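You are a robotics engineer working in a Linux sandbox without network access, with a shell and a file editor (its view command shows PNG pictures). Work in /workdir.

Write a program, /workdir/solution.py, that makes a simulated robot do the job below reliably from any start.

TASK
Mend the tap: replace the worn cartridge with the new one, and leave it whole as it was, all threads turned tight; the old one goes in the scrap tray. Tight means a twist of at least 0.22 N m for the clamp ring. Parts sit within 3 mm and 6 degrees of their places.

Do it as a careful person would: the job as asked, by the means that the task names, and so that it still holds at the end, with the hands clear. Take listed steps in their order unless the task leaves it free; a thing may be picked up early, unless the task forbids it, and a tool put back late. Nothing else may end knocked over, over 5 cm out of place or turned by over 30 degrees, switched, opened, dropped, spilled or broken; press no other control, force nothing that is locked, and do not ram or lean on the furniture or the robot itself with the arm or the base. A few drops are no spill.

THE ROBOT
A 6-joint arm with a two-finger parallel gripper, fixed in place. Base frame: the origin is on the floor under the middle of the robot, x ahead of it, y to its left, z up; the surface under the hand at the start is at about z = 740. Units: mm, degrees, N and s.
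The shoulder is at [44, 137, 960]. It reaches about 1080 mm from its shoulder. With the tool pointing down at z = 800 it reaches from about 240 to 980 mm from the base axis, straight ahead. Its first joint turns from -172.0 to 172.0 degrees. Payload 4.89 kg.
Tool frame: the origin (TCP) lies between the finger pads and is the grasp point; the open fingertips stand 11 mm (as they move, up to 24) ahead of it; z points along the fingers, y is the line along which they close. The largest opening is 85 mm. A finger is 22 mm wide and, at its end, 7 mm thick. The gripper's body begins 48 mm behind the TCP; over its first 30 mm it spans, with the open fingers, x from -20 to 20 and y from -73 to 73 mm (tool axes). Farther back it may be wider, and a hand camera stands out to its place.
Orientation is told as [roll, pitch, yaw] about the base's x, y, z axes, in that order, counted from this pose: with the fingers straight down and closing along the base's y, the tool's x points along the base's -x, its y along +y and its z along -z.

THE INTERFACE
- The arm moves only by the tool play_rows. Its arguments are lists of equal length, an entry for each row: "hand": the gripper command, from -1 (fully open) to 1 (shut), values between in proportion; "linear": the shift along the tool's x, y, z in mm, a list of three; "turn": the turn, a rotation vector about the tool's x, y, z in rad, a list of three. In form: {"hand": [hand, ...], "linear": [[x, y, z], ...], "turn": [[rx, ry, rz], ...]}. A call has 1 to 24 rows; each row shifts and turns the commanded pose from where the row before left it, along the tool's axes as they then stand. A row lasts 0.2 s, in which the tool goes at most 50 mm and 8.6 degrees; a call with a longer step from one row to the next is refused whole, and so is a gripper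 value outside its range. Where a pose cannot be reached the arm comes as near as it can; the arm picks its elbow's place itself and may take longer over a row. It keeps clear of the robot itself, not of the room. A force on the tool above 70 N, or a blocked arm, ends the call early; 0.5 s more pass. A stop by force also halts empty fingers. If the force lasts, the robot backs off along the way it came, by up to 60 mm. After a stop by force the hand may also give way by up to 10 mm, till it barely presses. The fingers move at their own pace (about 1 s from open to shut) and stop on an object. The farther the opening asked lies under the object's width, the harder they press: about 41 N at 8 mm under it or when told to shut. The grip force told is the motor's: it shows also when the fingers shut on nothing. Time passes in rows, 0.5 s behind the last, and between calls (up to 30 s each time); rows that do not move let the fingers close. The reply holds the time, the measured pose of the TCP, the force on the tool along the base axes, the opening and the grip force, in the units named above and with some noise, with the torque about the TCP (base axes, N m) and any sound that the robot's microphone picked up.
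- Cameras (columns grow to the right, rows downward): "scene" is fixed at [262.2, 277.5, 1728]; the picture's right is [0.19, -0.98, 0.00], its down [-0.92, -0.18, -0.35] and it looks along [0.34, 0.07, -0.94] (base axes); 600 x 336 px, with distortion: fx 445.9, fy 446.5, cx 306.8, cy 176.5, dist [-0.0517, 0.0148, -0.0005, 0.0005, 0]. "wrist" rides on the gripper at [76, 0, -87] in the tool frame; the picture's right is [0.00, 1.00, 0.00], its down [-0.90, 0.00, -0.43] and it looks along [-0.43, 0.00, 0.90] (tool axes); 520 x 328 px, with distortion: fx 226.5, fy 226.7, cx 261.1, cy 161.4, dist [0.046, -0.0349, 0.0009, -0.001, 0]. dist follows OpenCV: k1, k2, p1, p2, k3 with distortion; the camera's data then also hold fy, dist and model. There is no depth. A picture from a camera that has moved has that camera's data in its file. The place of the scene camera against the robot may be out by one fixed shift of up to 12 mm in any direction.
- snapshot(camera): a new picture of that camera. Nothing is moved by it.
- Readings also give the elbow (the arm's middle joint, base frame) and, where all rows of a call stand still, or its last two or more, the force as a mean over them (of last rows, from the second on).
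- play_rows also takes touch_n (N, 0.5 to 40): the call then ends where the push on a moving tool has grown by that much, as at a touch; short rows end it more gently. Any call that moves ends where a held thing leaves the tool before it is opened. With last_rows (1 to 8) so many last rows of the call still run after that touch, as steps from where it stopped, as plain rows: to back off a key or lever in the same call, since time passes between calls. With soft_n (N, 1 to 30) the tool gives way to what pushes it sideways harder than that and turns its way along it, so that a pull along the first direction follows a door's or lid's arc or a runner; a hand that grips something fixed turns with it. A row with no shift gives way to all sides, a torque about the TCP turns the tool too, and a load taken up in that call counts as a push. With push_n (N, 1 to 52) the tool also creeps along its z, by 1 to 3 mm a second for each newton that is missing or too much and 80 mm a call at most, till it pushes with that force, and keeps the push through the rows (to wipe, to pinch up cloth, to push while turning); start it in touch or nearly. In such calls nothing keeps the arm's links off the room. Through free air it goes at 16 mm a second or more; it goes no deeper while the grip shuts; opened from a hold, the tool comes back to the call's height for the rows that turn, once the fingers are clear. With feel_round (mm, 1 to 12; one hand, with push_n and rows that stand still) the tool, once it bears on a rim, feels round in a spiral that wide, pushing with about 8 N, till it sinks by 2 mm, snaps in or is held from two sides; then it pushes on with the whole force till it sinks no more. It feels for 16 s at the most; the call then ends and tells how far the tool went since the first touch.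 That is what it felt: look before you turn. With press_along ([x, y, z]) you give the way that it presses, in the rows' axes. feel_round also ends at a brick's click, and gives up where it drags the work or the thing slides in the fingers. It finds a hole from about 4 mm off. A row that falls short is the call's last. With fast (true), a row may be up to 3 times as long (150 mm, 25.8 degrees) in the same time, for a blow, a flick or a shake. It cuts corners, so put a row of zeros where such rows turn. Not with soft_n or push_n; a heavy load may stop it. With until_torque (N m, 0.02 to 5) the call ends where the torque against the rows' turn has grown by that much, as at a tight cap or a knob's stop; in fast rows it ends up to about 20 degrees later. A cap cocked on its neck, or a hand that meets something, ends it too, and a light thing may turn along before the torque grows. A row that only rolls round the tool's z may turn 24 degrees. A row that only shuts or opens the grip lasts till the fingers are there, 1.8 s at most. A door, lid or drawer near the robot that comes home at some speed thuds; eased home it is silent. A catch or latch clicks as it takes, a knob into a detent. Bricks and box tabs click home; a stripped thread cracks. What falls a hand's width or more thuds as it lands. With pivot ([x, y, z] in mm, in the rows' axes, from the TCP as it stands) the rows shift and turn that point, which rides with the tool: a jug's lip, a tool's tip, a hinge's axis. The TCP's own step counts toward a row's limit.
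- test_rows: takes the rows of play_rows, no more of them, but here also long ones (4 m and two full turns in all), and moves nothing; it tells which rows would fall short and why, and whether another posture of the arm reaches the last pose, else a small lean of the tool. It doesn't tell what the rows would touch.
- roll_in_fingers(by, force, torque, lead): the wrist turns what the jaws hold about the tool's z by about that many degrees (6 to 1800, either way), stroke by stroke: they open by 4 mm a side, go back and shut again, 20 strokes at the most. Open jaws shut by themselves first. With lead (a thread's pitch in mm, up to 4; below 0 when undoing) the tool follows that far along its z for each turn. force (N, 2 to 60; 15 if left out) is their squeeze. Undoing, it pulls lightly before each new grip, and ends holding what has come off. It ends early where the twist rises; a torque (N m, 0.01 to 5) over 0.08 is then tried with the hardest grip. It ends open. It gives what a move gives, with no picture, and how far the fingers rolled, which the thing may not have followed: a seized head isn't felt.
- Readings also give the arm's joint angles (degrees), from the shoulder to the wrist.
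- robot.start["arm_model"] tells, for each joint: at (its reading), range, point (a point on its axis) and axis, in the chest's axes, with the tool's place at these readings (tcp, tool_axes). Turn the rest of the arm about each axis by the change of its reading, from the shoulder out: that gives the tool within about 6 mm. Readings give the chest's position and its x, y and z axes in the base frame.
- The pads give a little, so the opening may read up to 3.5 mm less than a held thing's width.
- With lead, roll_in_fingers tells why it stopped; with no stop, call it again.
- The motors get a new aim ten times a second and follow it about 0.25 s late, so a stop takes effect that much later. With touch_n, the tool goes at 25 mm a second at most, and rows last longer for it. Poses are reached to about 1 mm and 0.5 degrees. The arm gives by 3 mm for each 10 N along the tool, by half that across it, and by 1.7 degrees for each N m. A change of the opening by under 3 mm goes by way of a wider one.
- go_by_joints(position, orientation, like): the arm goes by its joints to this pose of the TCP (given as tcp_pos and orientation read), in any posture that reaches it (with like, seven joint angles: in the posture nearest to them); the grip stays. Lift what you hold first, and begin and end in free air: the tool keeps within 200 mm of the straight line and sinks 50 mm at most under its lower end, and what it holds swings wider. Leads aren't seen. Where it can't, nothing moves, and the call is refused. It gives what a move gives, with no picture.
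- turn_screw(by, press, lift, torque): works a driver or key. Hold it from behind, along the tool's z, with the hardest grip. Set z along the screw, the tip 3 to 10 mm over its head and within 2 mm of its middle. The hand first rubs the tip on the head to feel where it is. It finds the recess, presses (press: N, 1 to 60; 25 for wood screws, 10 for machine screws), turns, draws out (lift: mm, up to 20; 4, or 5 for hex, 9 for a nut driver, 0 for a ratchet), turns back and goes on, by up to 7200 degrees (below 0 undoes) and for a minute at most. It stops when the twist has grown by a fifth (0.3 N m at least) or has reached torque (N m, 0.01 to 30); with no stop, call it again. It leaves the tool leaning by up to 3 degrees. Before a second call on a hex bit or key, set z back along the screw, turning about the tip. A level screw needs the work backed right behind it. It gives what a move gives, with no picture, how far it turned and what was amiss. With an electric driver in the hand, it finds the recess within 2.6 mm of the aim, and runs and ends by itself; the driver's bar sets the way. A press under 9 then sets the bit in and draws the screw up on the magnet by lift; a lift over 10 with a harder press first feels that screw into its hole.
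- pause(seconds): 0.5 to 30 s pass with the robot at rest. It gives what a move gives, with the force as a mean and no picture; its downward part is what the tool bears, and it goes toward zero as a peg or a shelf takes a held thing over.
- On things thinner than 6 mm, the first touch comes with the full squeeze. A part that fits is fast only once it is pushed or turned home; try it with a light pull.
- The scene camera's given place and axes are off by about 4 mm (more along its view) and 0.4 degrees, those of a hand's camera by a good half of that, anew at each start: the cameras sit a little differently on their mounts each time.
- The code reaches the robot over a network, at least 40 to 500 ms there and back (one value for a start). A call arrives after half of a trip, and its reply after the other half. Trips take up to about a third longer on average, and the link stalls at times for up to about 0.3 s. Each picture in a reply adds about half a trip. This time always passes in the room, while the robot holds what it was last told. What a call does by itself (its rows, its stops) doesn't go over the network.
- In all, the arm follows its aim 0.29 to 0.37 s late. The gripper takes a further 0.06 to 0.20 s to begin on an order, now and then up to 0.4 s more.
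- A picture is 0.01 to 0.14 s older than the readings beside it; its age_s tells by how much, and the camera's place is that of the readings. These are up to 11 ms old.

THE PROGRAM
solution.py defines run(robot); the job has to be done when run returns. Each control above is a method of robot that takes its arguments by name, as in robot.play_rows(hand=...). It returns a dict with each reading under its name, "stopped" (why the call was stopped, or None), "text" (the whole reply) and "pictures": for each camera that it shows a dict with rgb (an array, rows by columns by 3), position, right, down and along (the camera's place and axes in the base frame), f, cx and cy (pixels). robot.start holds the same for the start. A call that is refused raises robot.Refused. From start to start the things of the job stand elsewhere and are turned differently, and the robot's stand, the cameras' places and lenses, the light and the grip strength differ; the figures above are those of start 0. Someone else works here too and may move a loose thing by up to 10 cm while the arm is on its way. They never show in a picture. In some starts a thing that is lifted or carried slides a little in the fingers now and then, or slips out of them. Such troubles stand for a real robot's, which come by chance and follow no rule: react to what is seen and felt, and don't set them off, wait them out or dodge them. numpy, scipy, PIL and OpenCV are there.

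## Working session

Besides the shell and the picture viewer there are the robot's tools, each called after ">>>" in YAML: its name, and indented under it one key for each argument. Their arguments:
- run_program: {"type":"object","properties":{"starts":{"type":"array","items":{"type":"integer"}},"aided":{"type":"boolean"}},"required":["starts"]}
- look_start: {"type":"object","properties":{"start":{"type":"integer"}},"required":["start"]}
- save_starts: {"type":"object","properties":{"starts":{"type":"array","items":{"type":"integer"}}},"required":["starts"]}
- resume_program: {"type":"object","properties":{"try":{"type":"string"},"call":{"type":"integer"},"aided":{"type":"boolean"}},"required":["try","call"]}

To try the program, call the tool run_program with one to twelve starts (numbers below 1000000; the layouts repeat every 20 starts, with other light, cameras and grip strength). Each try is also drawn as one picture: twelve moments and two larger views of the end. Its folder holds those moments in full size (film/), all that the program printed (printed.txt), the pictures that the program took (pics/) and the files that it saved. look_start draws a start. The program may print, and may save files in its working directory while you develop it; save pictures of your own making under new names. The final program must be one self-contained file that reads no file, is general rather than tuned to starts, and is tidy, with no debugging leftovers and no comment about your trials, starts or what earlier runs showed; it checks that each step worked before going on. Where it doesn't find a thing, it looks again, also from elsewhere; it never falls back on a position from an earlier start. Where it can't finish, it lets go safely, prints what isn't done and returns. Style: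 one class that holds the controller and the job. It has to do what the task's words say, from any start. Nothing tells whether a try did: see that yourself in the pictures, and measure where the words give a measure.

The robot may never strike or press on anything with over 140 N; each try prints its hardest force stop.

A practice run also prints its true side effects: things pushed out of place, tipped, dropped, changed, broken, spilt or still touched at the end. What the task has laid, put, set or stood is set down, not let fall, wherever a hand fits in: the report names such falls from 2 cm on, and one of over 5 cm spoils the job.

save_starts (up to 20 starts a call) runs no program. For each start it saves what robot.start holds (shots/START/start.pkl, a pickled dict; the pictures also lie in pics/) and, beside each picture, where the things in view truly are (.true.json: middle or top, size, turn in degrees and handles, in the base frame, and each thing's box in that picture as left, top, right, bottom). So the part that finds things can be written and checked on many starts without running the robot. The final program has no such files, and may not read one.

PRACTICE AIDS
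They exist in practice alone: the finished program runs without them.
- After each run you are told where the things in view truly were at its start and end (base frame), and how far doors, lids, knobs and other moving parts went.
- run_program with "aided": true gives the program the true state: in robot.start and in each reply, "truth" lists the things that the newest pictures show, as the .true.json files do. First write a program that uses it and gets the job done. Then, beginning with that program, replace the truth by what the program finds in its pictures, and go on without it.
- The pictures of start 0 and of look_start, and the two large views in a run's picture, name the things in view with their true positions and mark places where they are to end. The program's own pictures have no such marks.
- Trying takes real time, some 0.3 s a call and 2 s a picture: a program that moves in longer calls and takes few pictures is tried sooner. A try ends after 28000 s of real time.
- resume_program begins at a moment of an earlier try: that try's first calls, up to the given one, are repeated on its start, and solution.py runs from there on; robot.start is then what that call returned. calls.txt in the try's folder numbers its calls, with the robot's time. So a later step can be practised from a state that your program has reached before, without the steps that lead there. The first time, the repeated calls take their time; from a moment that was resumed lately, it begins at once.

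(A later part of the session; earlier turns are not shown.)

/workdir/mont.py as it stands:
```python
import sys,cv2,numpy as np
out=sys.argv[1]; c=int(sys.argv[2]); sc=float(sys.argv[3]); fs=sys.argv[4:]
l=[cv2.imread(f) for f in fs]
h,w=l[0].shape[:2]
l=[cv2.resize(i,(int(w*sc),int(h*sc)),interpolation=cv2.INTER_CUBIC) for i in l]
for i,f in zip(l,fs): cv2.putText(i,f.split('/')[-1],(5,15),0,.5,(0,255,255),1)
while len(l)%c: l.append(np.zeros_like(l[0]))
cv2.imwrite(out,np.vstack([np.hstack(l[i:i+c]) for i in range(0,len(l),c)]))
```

View /workdir/v/m.png

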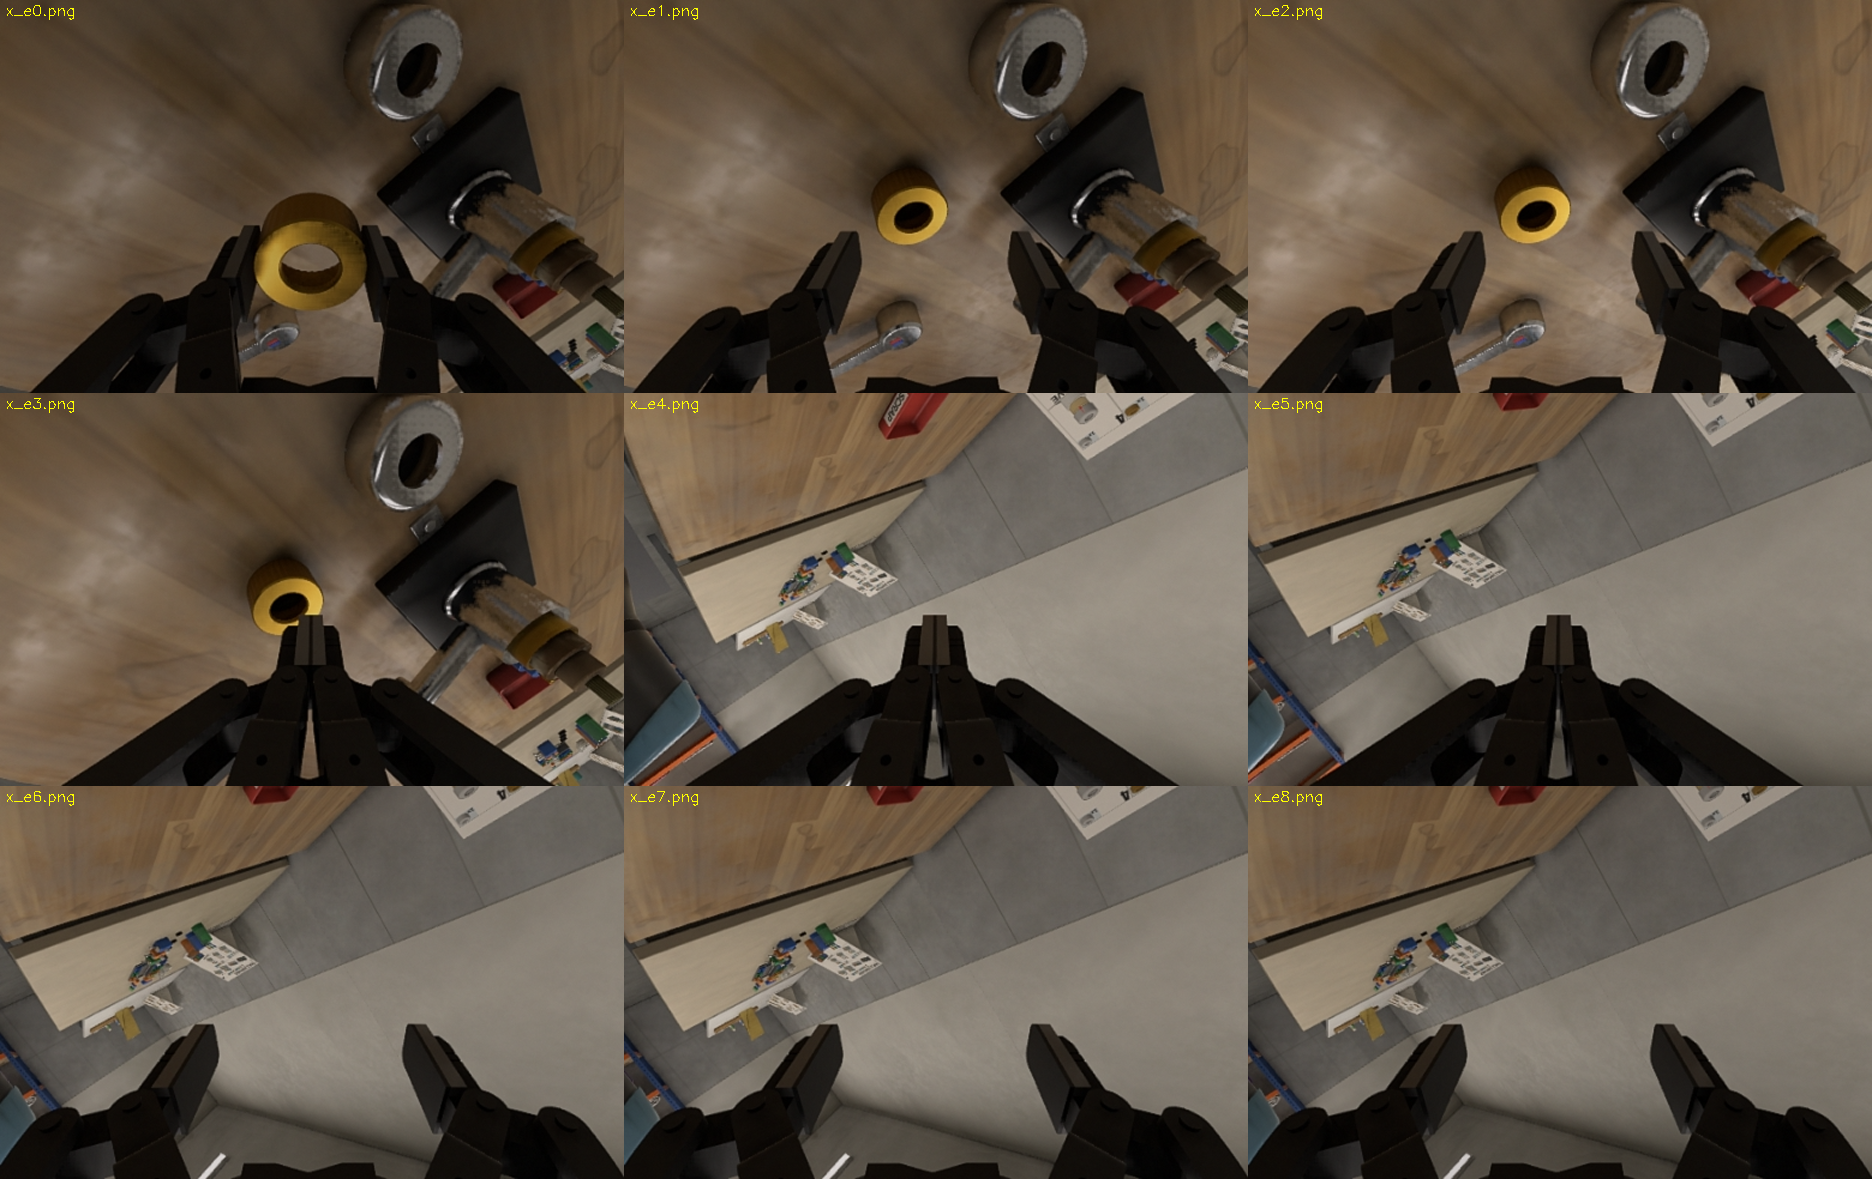

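```bash
cd /workdir; cat > base.py <<'E'
import numpy as np, cv2, pickle, json
from scipy.spatial.transform import Rotation as Rot
R0=np.diag([-1.,1.,-1.])
def ori(r,p,y): return Rot.from_euler('xyz',[r,p,y],degrees=True).as_matrix()@R0
class Abort(Exception): pass
class X:
    def __init__(s,robot):
        s.r=robot; s.last=robot.start; s.hand=-1.; s.quiet=False
    @property
    def p(s): return np.array(s.last['tcp_pos'],float)
    @property
    def R(s): return ori(*s.last['orientation'])
    @property
    def e(s):
        r,p,y=s.last['orientation']; j=s.last['joint angles']; g=j[0]-j[6]
        return np.array([r,p,y+360*round((g-y)/360)])
    def call(s,name,**k):
        o=getattr(s.r,name)(**k)
        if 'tcp_pos' in o: s.last=o
        ex=[l for l in o['text'].split('\n') if not l.startswith(('t:','tcp_pos','orientation','wrist_force','torque:','opening','finger_force','joint','elbow','chest','mean force'))]
        ex=[e.replace('the force on the tool changed by as much as was asked','TOUCH').split('; the commanded')[0][:300] for e in ex]
        if not s.quiet or ex: print(name[:4],{a:b for a,b in k.items() if a not in('hand','linear','turn')} or '',o.get('t'),o.get('tcp_pos'),o.get('orientation'),'F',o.get('mean force',o.get('wrist_force')),'T',o.get('torque'),'w',o.get('opening'),o.get('finger_force'),ex or '')
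        if 'out of reach' in o['text']: raise Abort()
        return o
    def go(s,p,yaw=None,pitch=0,step=45,ang=8,hold=0,hand=None,**k):
        if hand is not None: s.hand=hand
        e0=s.e; e1=np.array([0,pitch,e0[2] if yaw is None else yaw]); d=np.array(p,float)-s.p
        n=int(max(1,np.ceil(np.linalg.norm(d)/step),np.ceil(np.linalg.norm(e1-e0)/ang)))
        L=[];T=[];Rc=s.R
        for i in range(n):
            Rn=ori(*(e0+(e1-e0)*(i+1)/n))
            L.append((Rc.T@d/n).tolist()); T.append(Rot.from_matrix(Rc.T@Rn).as_rotvec().tolist()); Rc=Rn
        for i in range(hold): L.append([0,0,0]); T.append([0,0,0])
        for i in range(0,len(L),24):
            o=s.call('play_rows',hand=[s.hand]*len(L[i:i+24]),linear=L[i:i+24],turn=T[i:i+24],**k)
            if o['stopped']: break
        return o
    def rel(s,lin=(0,0,0),n=1,hold=0,roll=0,**k):
        l=(s.R.T@np.array(lin,float)/n).tolist()
        return s.call('play_rows',hand=[s.hand]*(n+hold),linear=[l]*n+[[0,0,0]]*hold,turn=[[0,0,float(np.radians(roll)/n)]]*n+[[0,0,0]]*hold,**k)
    def grip(s,w,n=1):
        s.hand=float(np.clip(1-2*w/85,-1,1))
        return s.call('play_rows',hand=[s.hand]*n,linear=[[0,0,0]]*n,turn=[[0,0,0]]*n)
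    def snap(s,tag,cam='wrist',only=''):
        o=s.r.snapshot(camera=cam)
        pic=o['pictures'][cam]
        pickle.dump(dict(pic=pic,p=s.p,R=s.R,truth=o.get('truth'),opening=s.last['opening']),open(f'x_{tag}.pkl','wb'))
        cv2.imwrite(f'x_{tag}.png',pic['rgb'][...,::-1])
        if o.get('truth') and only: print(tag,'truth',[(t['name'][:6],t.get('centre'),t['yaw'],t.get('tilt')) for t in o['truth'] if any(w in t['name'] for w in only.split())])
        return o
    def look(s,target,dist,yaw,pitch):
        cam=np.array([76,0,-87.]); al=np.array([-.43,0,.9026])
        return s.go(np.array(target)-ori(0,pitch,yaw)@(cam+dist*al),yaw,pitch,hold=1)
def run(robot):
    try: main(X(robot))
    except Abort: print('ABORT')
E
cat > e5.py <<'E'
def main(x):
    x.hand=1.; x.quiet=True
    x.go([480,570,905],0)
    x.go([480,570,775],0)
    x.go([480,570,750],0,step=2,touch_n=4); x.snap('e0',only='clamp')
    x.grip(70)
    x.go([480,570,900],0)
    x.go([580,450,910],0); x.snap('e1')
    x.look([580,450,850],200,0,-35); x.snap('e2')
    x.go([580,450,910],0)
    x.grip(45); x.quiet=False
    x.go([580,450,866],0,step=20,touch_n=10)
    x.grip(0); x.snap('e3')
    for i in range(3):
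        x.rel([0,0,4],n=2,hold=3)
    x.go([580,450,905],0,step=10,hold=3); x.snap('e4',only='worn')
    x.quiet=True
    x.go([595,140,905],0)
    x.go([595,140,815],0)
    x.go([595,140,780],0,step=2,touch_n=4); x.snap('e5',only='worn')
    x.grip(45)
    x.go([595,140,910],0); x.grip(85)
    x.go([580,450,910],0); x.snap('e6')
    x.look([580,450,830],140,0,25); x.snap('e7')
    x.look([580,450,830],170,0,-35); x.snap('e8')
    x.go([580,450,910],0)
E
cat base.py e5.py > solution.py
```

```text
(no output)
```

>>> resume_program:
  try: "005_start0"
  call: 62
  aided: true

```text
start 0: the program ran to its end; ended at 248 s after 34 calls; force stops 0; side effects: none; picture: runs/007_start0/film.png
truly, at the start (base frame, mm): new cartridge middle [598.0, 253.0, 773.0], turned -26.0 degrees; dome cover middle [580.0, 450.0, 837.0], turned -90.0 degrees; tap lever middle [546.0, 450.0, 874.0], turned -90.0 degrees; mixer scrap top [595.0, 140.0, 744.0], turned -90.0 degrees; scrap tray middle [595.0, 140.0, 755.0], turned -90.0 degrees
truly, at the end (base frame, mm): new cartridge middle [598.0, 253.0, 773.0], turned -26.0 degrees; clamp ring middle [481.0, 571.0, 752.0], turned -90.0 degrees; dome cover middle [580.0, 600.0, 756.0], turned -90.0 degrees; tap lever middle [332.0, 496.0, 753.0], turned -111.0 degrees; worn cartridge middle [594.0, 141.0, 777.0], turned -90.0 degrees; mixer scrap top [595.0, 140.0, 744.0], turned -90.0 degrees; tap leaflet middle [890.0, 431.0, 873.0], turned -85.0 degrees; scrap tray middle [595.0, 140.0, 755.0], turned -90.0 degrees
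play {'touch_n': 4} 206.6 [480.3, 570.5, 764.7] [0.0, 0.1, 0.1] F [0.2, 0.8, 0.4] T [0.05, -0.03, 0.0] w 48.6 39.7 ['stopped in row 8: TOUCH']
e0 truth [('clamp ', [481.0, 571.0, 752.0], -90.0, 0)]
play {'touch_n': 10} 219.2 [580.5, 449.1, 865.9] [0.0, 0.1, -0.1] F [0.2, -0.2, 0.1] T [-0.02, -0.02, 0.04] w 45.0 0.1 
play  221.5 [580.4, 449.6, 868.0] [0.0, 0.0, -0.1] F [-0.37, -0.11, 3.29] T [0.01, 0.02, 0.0] w 23.6 40.8 
play  223.4 [580.4, 449.5, 869.8] [0.0, 0.1, -0.1] F [-0.13, 0.06, -0.65] T [0.02, -0.03, 0.0] w 23.6 41.1 
play  225.2 [580.3, 449.8, 874.3] [0.0, 0.1, -0.1] F [-0.24, 0.0, -0.83] T [0.01, 0.0, 0.01] w 23.6 40.7 
play  226.9 [580.5, 449.7, 878.7] [0.0, 0.1, -0.1] F [0.02, -0.01, -0.41] T [0.03, -0.03, 0.03] w 23.6 40.9 
play  228.9 [579.8, 450.1, 904.7] [0.0, 0.1, -0.1] F [0.16, -0.06, -0.57] T [0.01, -0.04, -0.03] w 23.6 40.7 
e4 truth [('worn c', [580.0, 450.0, 877.0], -90.0, 0)]
play {'touch_n': 4} 234.6 [594.6, 140.5, 804.1] [0.1, 0.1, -0.1] F [-0.1, 0.6, -0.8] T [-0.01, 0.02, -0.02] w 23.6 40.4 ['stopped in row 7: TOUCH']
e5 truth [('worn c', [594.0, 141.0, 777.0], -90.0, 0)]
```

```bash
cd /workdir; d=$(ls -d runs/* | tail -1); echo $d; tail -1 $d/calls.txt; python3 mont.py v/m.png 3 1.1 $d/x_e[0-9].png
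```

```text
runs/007_start0
96 248.3 s play_rows
```

View /workdir/v/m.png

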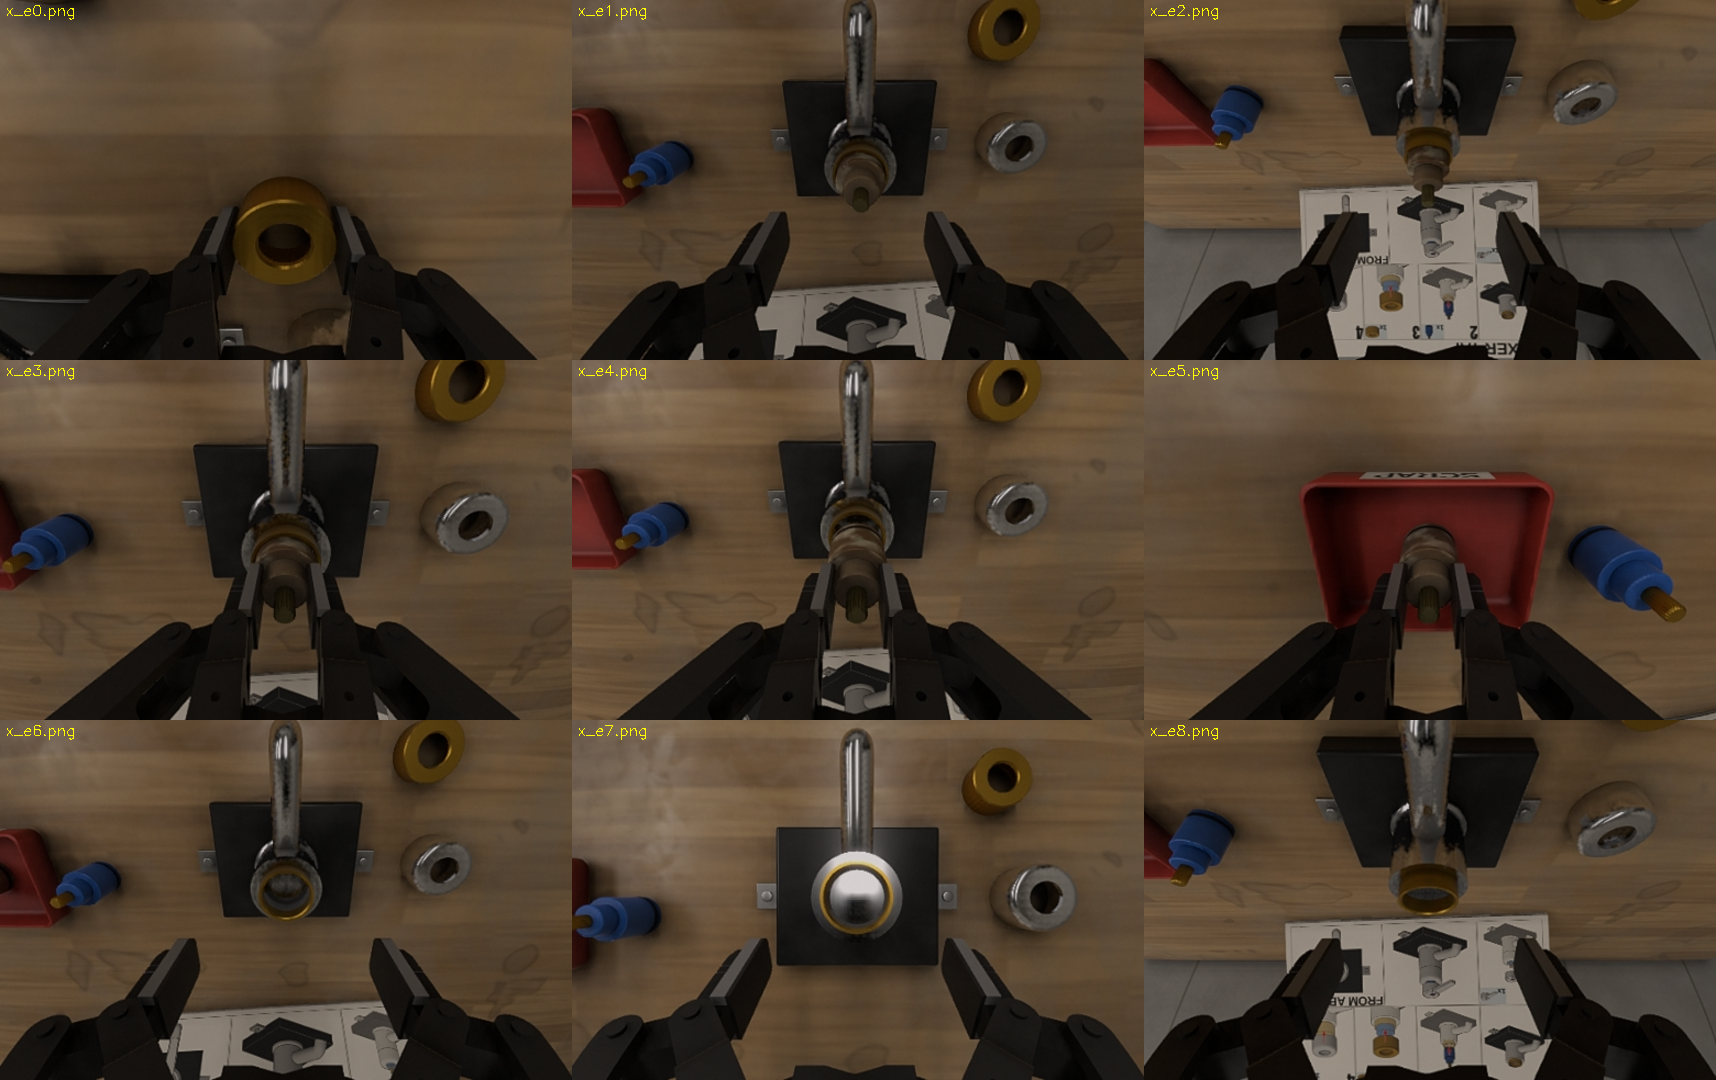

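```bash
cd /workdir; cat > e6.py <<'E'
def main(x):
    x.hand=-1.; x.quiet=True
    x.go([598,253,900],0); x.grip(45)
    x.go([598,253,802],0); x.grip(0); x.snap('f0')
    x.go([598,253,905],0); x.go([580,450,905],0); x.quiet=False
    x.go([580,450,900],0,hold=2); x.snap('f1',only='new')
    x.go([580,450,865],0,step=3,touch_n=8); x.snap('f2',only='new')
    x.rel(hold=4,push_n=15); x.snap('f2',only='new')
    x.grip(45); x.quiet=True
    x.go([580,450,910],0); x.grip(70); x.snap('f3',only='new')
    x.go([481,571,910],0); x.go([481,571,765],0); x.grip(0)
    x.go([481,571,910],0); x.go([580,450,910],0); x.quiet=False
    x.go([580,450,900],0,hold=2); x.snap('f4',only='clamp')
    x.go([580,450,845],0,step=3,touch_n=5); x.snap('f5',only='clamp')
    x.rel(hold=4,push_n=5); x.snap('f5',only='clamp')
    for i in range(3):
        o=x.call('roll_in_fingers',by=720,force=25,lead=1.5,torque=0.3); x.snap(f'f{6+i}',only='clamp')
        if 'stopped' in o['text']: break
E
cat base.py e6.py > solution.py
```

```text
(no output)
```

>>> resume_program:
  try: "007_start0"
  call: 96
  aided: true

```text
start 0: the program ran to its end; ended at 383 s after 32 calls; force stops 0; side effects: none; picture: runs/008_start0/film.png
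truly, at the start (base frame, mm): new cartridge middle [598.0, 253.0, 773.0], turned -26.0 degrees; dome cover middle [580.0, 450.0, 837.0], turned -90.0 degrees; tap lever middle [546.0, 450.0, 874.0], turned -90.0 degrees; mixer scrap top [595.0, 140.0, 744.0], turned -90.0 degrees; scrap tray middle [595.0, 140.0, 755.0], turned -90.0 degrees
truly, at the end (base frame, mm): new cartridge middle [580.0, 450.0, 841.0], turned -25.0 degrees; clamp ring middle [580.0, 450.0, 836.0], turned -103.0 degrees; dome cover middle [580.0, 600.0, 756.0], turned -90.0 degrees; tap lever middle [332.0, 496.0, 753.0], turned -111.0 degrees; tap leaflet middle [890.0, 431.0, 873.0], turned -85.0 degrees; scrap tray middle [595.0, 140.0, 755.0], turned -90.0 degrees
play  259.1 [580.4, 449.1, 899.6] [-0.1, 0.1, 0.1] F [0.28, -0.36, -0.63] T [0.02, 0.01, 0.01] w 24.1 40.7 
f1 truth [('new ca', [581.0, 449.0, 871.0], -26.0, 0)]
play {'touch_n': 8} 262.7 [579.5, 450.5, 869.9] [0.2, -0.1, 0.1] F [0.8, -0.1, 0.5] T [-0.01, 0.03, 0.03] w 24.1 40.7 ['stopped in row 12: TOUCH']
f2 truth [('new ca', [580.0, 451.0, 841.0], -26.0, 0)]
play {'push_n': 15} 264.6 [579.7, 450.5, 869.8] [0.2, -0.1, 0.1] F [-2.2, -1.13, 12.45] T [-0.1, 0.15, 0.02] w 24.1 40.7 
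f2 truth [('new ca', [580.0, 451.0, 841.0], -26.0, 0)]
play  267.0 [579.7, 450.5, 869.9] [0.2, -0.1, 0.1] F [-0.13, 0.08, 0.16] T [0.02, -0.01, 0.01] w 45.7 0.1 
f3 truth [('new ca', [580.0, 451.0, 841.0], -26.0, 0)]
play  279.5 [580.2, 450.6, 900.2] [0.0, -0.2, 0.2] F [0.25, 0.07, -0.85] T [0.02, -0.04, -0.01] w 48.4 39.2 
f4 truth [('clamp ', [581.0, 451.0, 887.0], -80.0, 0)]
play {'touch_n': 5} 283.4 [581.0, 450.7, 861.5] [0.0, -0.2, 0.2] F [-0.1, -0.3, -1.1] T [0.03, 0.01, 0.04] w 48.4 39.2 ['stopped in row 15: TOUCH']
f5 truth [('clamp ', [581.0, 451.0, 848.0], -80.0, 0)]
play {'push_n': 5} 285.4 [579.9, 450.2, 853.9] [-0.1, 0.1, 0.2] F [-1.29, -1.3, 0.9] T [-0.17, 0.03, 0.0] w 48.0 39.8 
f5 truth [('clamp ', [580.0, 450.0, 840.0], -80.0, 0)]
roll {'by': 720, 'force': 25, 'lead': 1.5, 'torque': 0.3} 341.8 [579.9, 449.9, 851.8] [0.1, 0.3, 0.3] F [-0.2, 0.03, 0.13] T [-0.02, 0.05, 0.0] w 71.6 0.1 ['fingers rolled: 720.0', 'strokes: 6']
f6 truth [('clamp ', [580.0, 450.0, 837.0], -79.0, 0)]
roll {'by': 720, 'force': 25, 'lead': 1.5, 'torque': 0.3} 383.1 [580.1, 449.9, 851.4] [0.3, 1.0, 38.1] F [0.07, 0.06, 0.14] T [0.02, 0.0, -0.02] w 72.1 0.0 ['fingers rolled: 371.0', 'strokes: 5', 'stopped: the twist at the wrist rose to the torque asked for']
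f7 truth [('clamp ', [580.0, 450.0, 836.0], -103.0, 0)]
```

```bash
cd /workdir; d=$(ls -d runs/* | tail -1); echo $d; tail -1 $d/calls.txt; python3 mont.py v/m.png 3 1.0 $d/x_f[0-9].png
```

```text
runs/008_start0
128 383.3 s snapshot
```

View /workdir/v/m.png

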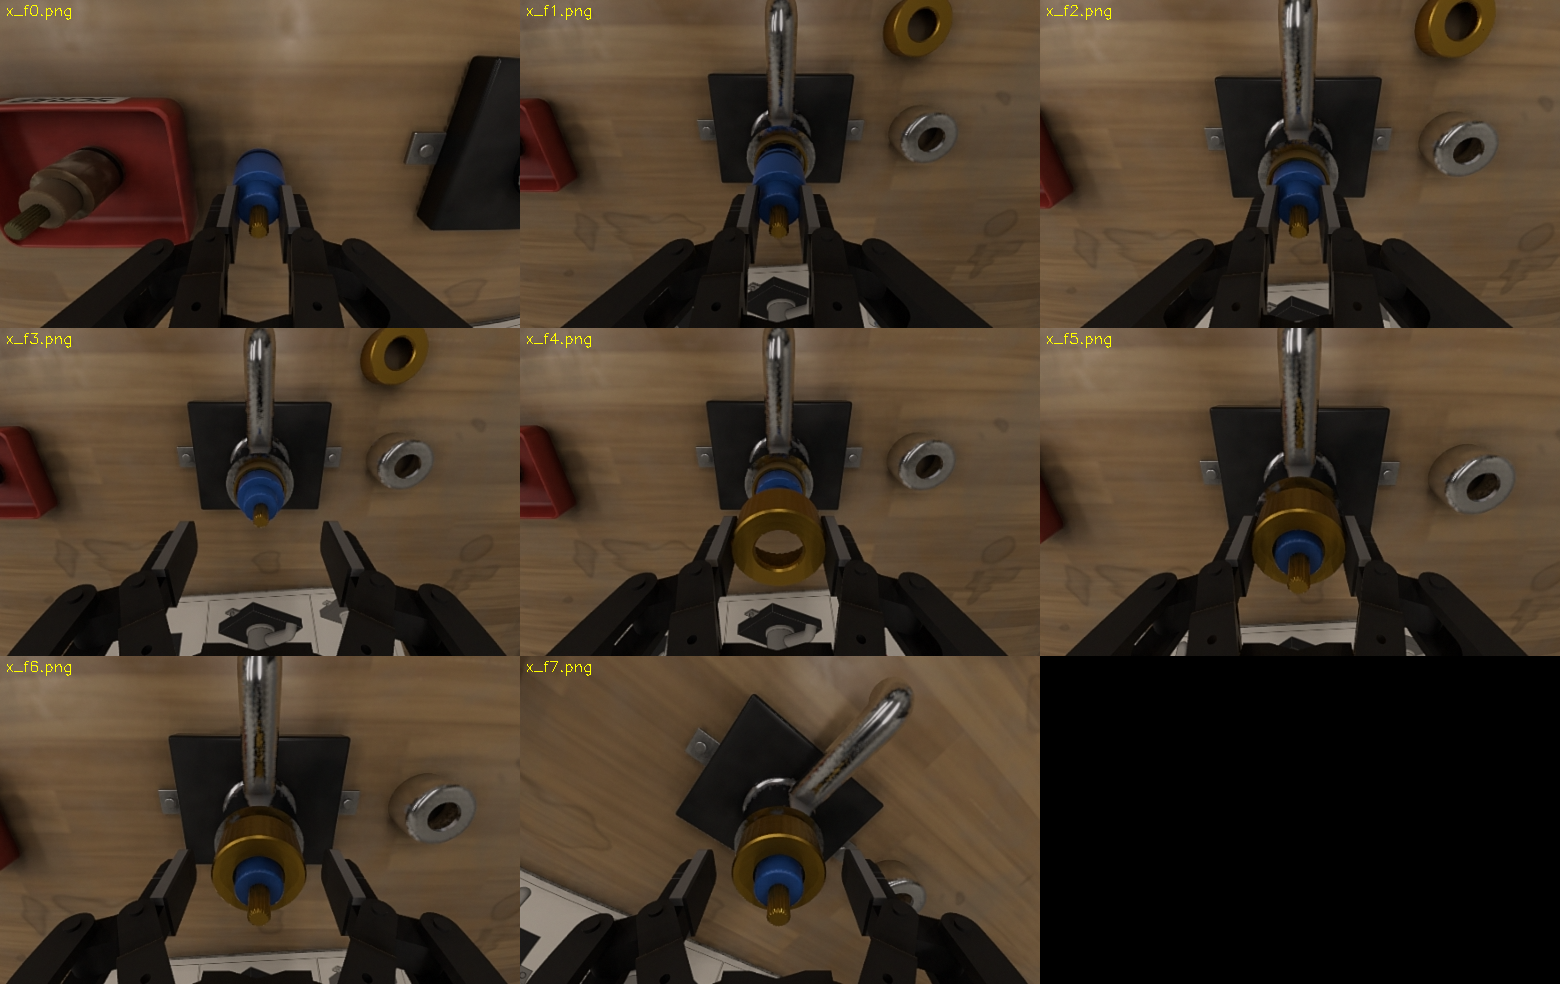

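```bash
cd /workdir; cat > e7.py <<'E'
def main(x):
    x.hand=-.7; x.quiet=False
    x.go([580,450,848],0,hold=2); x.grip(0)
    for i in range(5):
        o=x.rel(roll=3,n=3,hold=3,until_torque=.35)
        if o['stopped']: break
    x.grip(70); x.quiet=True
    x.go([580,450,910],0); x.grip(75)
    x.go([580,600,910],0); x.go([580,600,768],0); x.grip(0)
    x.go([580,600,915],0); x.go([580,450,915],0); x.quiet=False
    x.go([580,450,905],0,hold=2); x.snap('g0',only='dome')
    x.go([580,450,840],0,step=3,touch_n=5); x.snap('g1',only='dome')
    x.rel(hold=4,push_n=5); x.snap('g1',only='dome')
    x.rel(hold=6,push_n=20); x.snap('g1',only='dome')
    x.rel([0,0,1],hold=3);x.rel([0,0,1],hold=3)
    x.grip(75); x.quiet=True
    x.go([580,450,930],0); x.grip(60); x.snap('g2',only='dome')
    x.go([363.3,484,930],-21); x.snap('g3',only='lever'); x.go([363.3,484,764],-21); x.grip(0)
    x.go([363.3,484,915],-21); x.go([580,450,915],0); x.quiet=False
    x.go([580,450,905],0,hold=2); x.snap('g4',only='lever')
    x.go([580,450,875],0,step=3,touch_n=5); x.snap('g5',only='lever')
    x.rel(hold=4,push_n=5); x.snap('g5',only='lever')
    x.rel(hold=6,push_n=20); x.snap('g5',only='lever')
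    x.rel([0,0,1],hold=3);x.rel([0,0,1],hold=3)
    x.grip(75); x.quiet=True
    x.go([580,450,930],0); x.snap('g6',only='lever')
E
cat base.py e7.py > solution.py
```

```text
(no output)
```

>>> resume_program:
  try: "008_start0"
  call: 128
  aided: true

```text
start 0: the program ran to its end; ended at 445 s after 44 calls; force stops 0; side effects: none; picture: runs/009_start0/film.png
truly, at the start (base frame, mm): new cartridge middle [598.0, 253.0, 773.0], turned -26.0 degrees; dome cover middle [580.0, 450.0, 837.0], turned -90.0 degrees; tap lever middle [546.0, 450.0, 874.0], turned -90.0 degrees; mixer scrap top [595.0, 140.0, 744.0], turned -90.0 degrees; scrap tray middle [595.0, 140.0, 755.0], turned -90.0 degrees
truly, at the end (base frame, mm): dome cover middle [580.0, 450.0, 837.0], turned -90.0 degrees; tap lever middle [547.0, 451.0, 874.0], turned -91.0 degrees; worn cartridge middle [594.0, 140.0, 777.0], turned -90.0 degrees; mixer scrap top [595.0, 140.0, 744.0], turned -90.0 degrees; tap leaflet middle [890.0, 431.0, 873.0], turned -85.0 degrees; scrap tray middle [595.0, 140.0, 755.0], turned -90.0 degrees
, 0.0] T [-0.24, -0.07, 0.01] w 48.8 38.9 ['stopped in row 3: the torque grew by the amount asked']
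play  389.8 [580.1, 450.1, 848.4] [0.1, 0.1, -0.1] F [-0.24, 0.29, -0.16] T [0.0, -0.04, -0.02] w 70.1 0.0 
play  403.9 [579.9, 449.8, 905.0] [0.0, -0.2, 0.0] F [0.29, -0.06, -0.56] T [0.0, 0.01, 0.0] w 56.2 39.1 
g0 truth [('dome c', [579.0, 450.0, 894.0], -90.0, 0)]
play {'touch_n': 5} 409.0 [580.9, 450.0, 848.0] [0.1, -0.2, 0.0] F [4.3, 1.0, -3.3] T [0.11, -0.12, 0.01] w 56.2 39.6 ['heard: snap', 'stopped in row 21: TOUCH']
g1 truth [('dome c', [580.0, 450.0, 837.0], -90.0, 0)]
play {'push_n': 5} 411.0 [580.9, 450.0, 848.0] [0.1, -0.1, 0.0] F [2.69, -2.88, 4.87] T [0.02, -0.05, 0.01] w 56.2 40.0 
g1 truth [('dome c', [580.0, 450.0, 837.0], -90.0, 0)]
play {'push_n': 20} 413.3 [580.9, 450.0, 847.9] [0.0, -0.2, 0.0] F [0.01, -4.45, 17.32] T [-0.1, 0.04, 0.0] w 56.2 40.2 
g1 truth [('dome c', [580.0, 450.0, 837.0], -90.0, 0)]
play  415.1 [580.9, 450.0, 847.9] [0.0, -0.2, 0.0] F [-0.07, -3.84, 16.61] T [-0.09, 0.03, -0.04] w 56.2 39.5 
play  416.6 [580.9, 450.0, 847.9] [0.0, -0.2, 0.0] F [-0.3, -4.15, 17.04] T [-0.04, 0.06, 0.0] w 56.2 39.6 
play  418.9 [580.9, 450.0, 847.9] [0.0, -0.2, 0.0] F [0.11, -0.17, 0.24] T [0.02, 0.02, -0.01] w 75.8 0.0 
g2 truth [('dome c', [580.0, 450.0, 837.0], -90.0, 0)]
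g3 truth [('tap le', [332.0, 496.0, 753.0], -111.0, 0)]
play  432.2 [579.9, 451.2, 904.6] [-0.4, -0.1, 0.4] F [0.05, 0.38, -1.02] T [-0.01, 0.0, -0.01] w 41.9 40.0 
g4 truth [('tap le', [546.0, 451.0, 894.0], -91.0, 0)]
play {'touch_n': 5} 434.2 [580.7, 450.8, 894.0] [0.0, 0.0, -0.1] F [-0.7, -1.1, -1.7] T [-0.01, 0.0, 0.02] w 41.9 39.9 ['stopped in row 6: TOUCH']
g5 truth [('tap le', [547.0, 451.0, 884.0], -91.0, 0)]
play {'push_n': 5} 436.1 [580.5, 450.7, 885.5] [0.0, -0.1, -0.1] F [-0.26, -0.85, -0.25] T [-0.05, -0.03, 0.02] w 41.9 40.4 
g5 truth [('tap le', [547.0, 451.0, 875.0], -91.0, 0)]
play {'push_n': 20} 438.4 [580.2, 450.0, 884.5] [-0.1, 0.0, -0.1] F [-5.02, -5.77, 15.67] T [-0.16, 0.16, 0.05] w 41.9 40.4 ['heard: snap']
g5 truth [('tap le', [547.0, 451.0, 874.0], -91.0, 0)]
play  440.2 [580.2, 450.0, 884.5] [-0.1, 0.0, -0.1] F [-5.55, -5.9, 14.78] T [-0.13, 0.11, -0.01] w 41.9 39.8 
play  441.7 [580.2, 450.0, 884.5] [-0.1, 0.0, -0.1] F [-5.09, -5.72, 13.49] T [-0.11, 0.1, -0.02] w 41.9 40.2 
play  443.9 [580.2, 450.0, 884.5] [-0.1, 0.0, -0.1] F [0.24, -0.1, 0.0] T [-0.03, 0.01, -0.01] w 75.2 0.1 
g6 truth [('tap le', [547.0, 451.0, 874.0], -91.0, 0)]
```

```bash
cd /workdir; d=$(ls -d runs/* | tail -1); echo $d; tail -1 $d/calls.txt; head -12 $d/printed.txt; python3 mont.py v/m.png 4 .9 $d/x_g[0-9].png
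```

```text
runs/009_start0
172 445.2 s snapshot
play  385.1 [580.2, 449.8, 848.4] [0.2, 0.1, 0.1] F [0.22, -0.3, -0.15] T [0.02, -0.01, 0.0] w 72.0 0.1 
play  387.3 [580.1, 450.0, 848.5] [0.2, 0.1, 0.1] F [0.01, 0.1, 0.37] T [-0.28, 0.09, -0.14] w 48.8 39.6 
play {'until_torque': 0.35} 388.5 [580.1, 450.1, 848.4] [0.1, 0.0, -0.7] F [1.4, 1.2, 0.0] T [-0.24, -0.07, 0.01] w 48.8 38.9 ['stopped in row 3: the torque grew by the amount asked']
play  389.8 [580.1, 450.1, 848.4] [0.1, 0.1, -0.1] F [-0.24, 0.29, -0.16] T [0.0, -0.04, -0.02] w 70.1 0.0 
play  403.9 [579.9, 449.8, 905.0] [0.0, -0.2, 0.0] F [0.29, -0.06, -0.56] T [0.0, 0.01, 0.0] w 56.2 39.1 
g0 truth [('dome c', [579.0, 450.0, 894.0], -90.0, 0)]
play {'touch_n': 5} 409.0 [580.9, 450.0, 848.0] [0.1, -0.2, 0.0] F [4.3, 1.0, -3.3] T [0.11, -0.12, 0.01] w 56.2 39.6 ['heard: snap', 'stopped in row 21: TOUCH']
g1 truth [('dome c', [580.0, 450.0, 837.0], -90.0, 0)]
play {'push_n': 5} 411.0 [580.9, 450.0, 848.0] [0.1, -0.1, 0.0] F [2.69, -2.88, 4.87] T [0.02, -0.05, 0.01] w 56.2 40.0 
g1 truth [('dome c', [580.0, 450.0, 837.0], -90.0, 0)]
play {'push_n': 20} 413.3 [580.9, 450.0, 847.9] [0.0, -0.2, 0.0] F [0.01, -4.45, 17.32] T [-0.1, 0.04, 0.0] w 56.2 40.2 
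g1 truth [('dome c', [580.0, 450.0, 837.0], -90.0, 0)]
```

View /workdir/v/m.png

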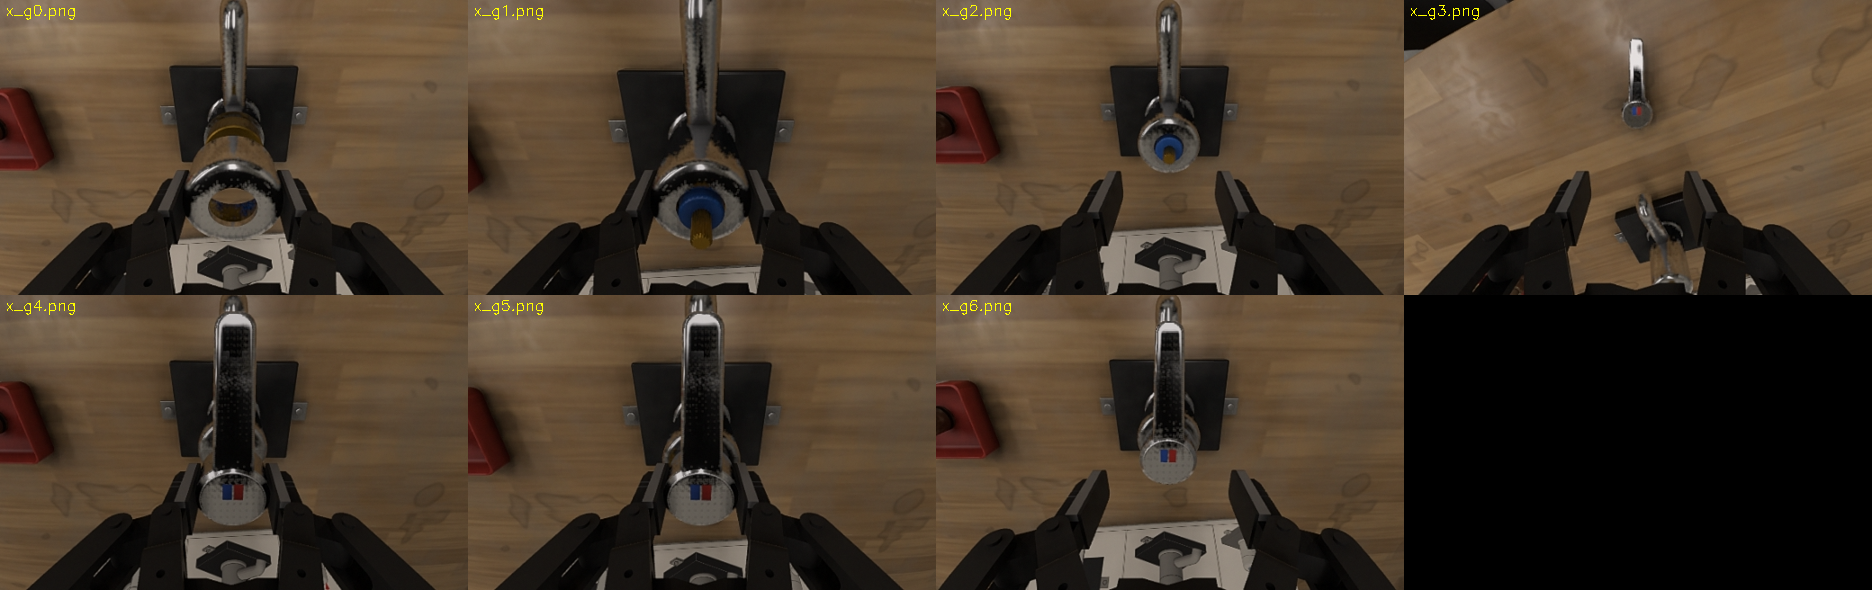

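```bash
cd /workdir; cat > e8.py <<'E'
def main(x):
    x.quiet=True
    T={t['name']:t for t in x.r.start['truth']}
    tap=np.array(T['dome cover']['centre'][:2]); yaw=T['dome cover']['yaw']+90
    c=np.array(T['new cartridge']['centre'][:2]); tray=np.array(T['mixer scrap']['top'][:2])
    a=np.radians(yaw); M=np.array([[np.cos(a),-np.sin(a)],[np.sin(a),np.cos(a)]])
    spots=[tap+M@v for v in ([0,150],[-100,150],[0,230],[-100,230],[0,-150],[-100,-150])]
    spots=[s for s in spots if np.linalg.norm(s-c)>110 and np.linalg.norm(s-tray)>150]
    x.go([*x.p[:2],1080],0); x.go([*tap,1080],yaw); x.snap('h0'); x.snap('hs','scene')
    x.go([*tap,930],yaw,hold=1); x.snap('h1')
    x.go([*tap,930],yaw+90,hold=1); x.snap('h2')
    x.go([*tap,930],yaw+180,hold=1); x.snap('h3')
    x.go([*tap,930],yaw,hand=-.45)
    def carry(name,src,z,dst,zd,w,tag):
        x.go([*src,z],yaw); x.grip(0); x.snap(tag+'a')
        for p,st in (([*src,915],15),([*dst,915],45),([*dst,zd+12],45)):
            o=x.go(p,yaw,step=st)
            if o['opening']<3:
                print('LOST',name,'going to',p); x.call('pause',seconds=2); x.grip(85); x.go([*x.p[:2],1080],yaw); x.snap(tag+'l',only='lever dome new'); x.snap(tag+'s','scene',only='lever dome new'); return
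        x.snap(tag+'b')
        x.go([*dst,zd-6],yaw,step=3,touch_n=4); x.grip(w); x.go([*dst,860],yaw); x.snap(tag+'c',only=name); x.go([*dst,930],yaw)
    carry('lever',tap,884,spots[1],763,62,'i')
    x.go([*tap,930],yaw,hand=-.8)
    carry('dome',tap,847,spots[0],767,76,'j')
    x.go([*c,930],yaw,hand=-.1); x.snap('k0')
    carry('new',c,802,c,802,46,'k')
E
cat base.py e8.py > solution.py
```

```text
(no output)
```

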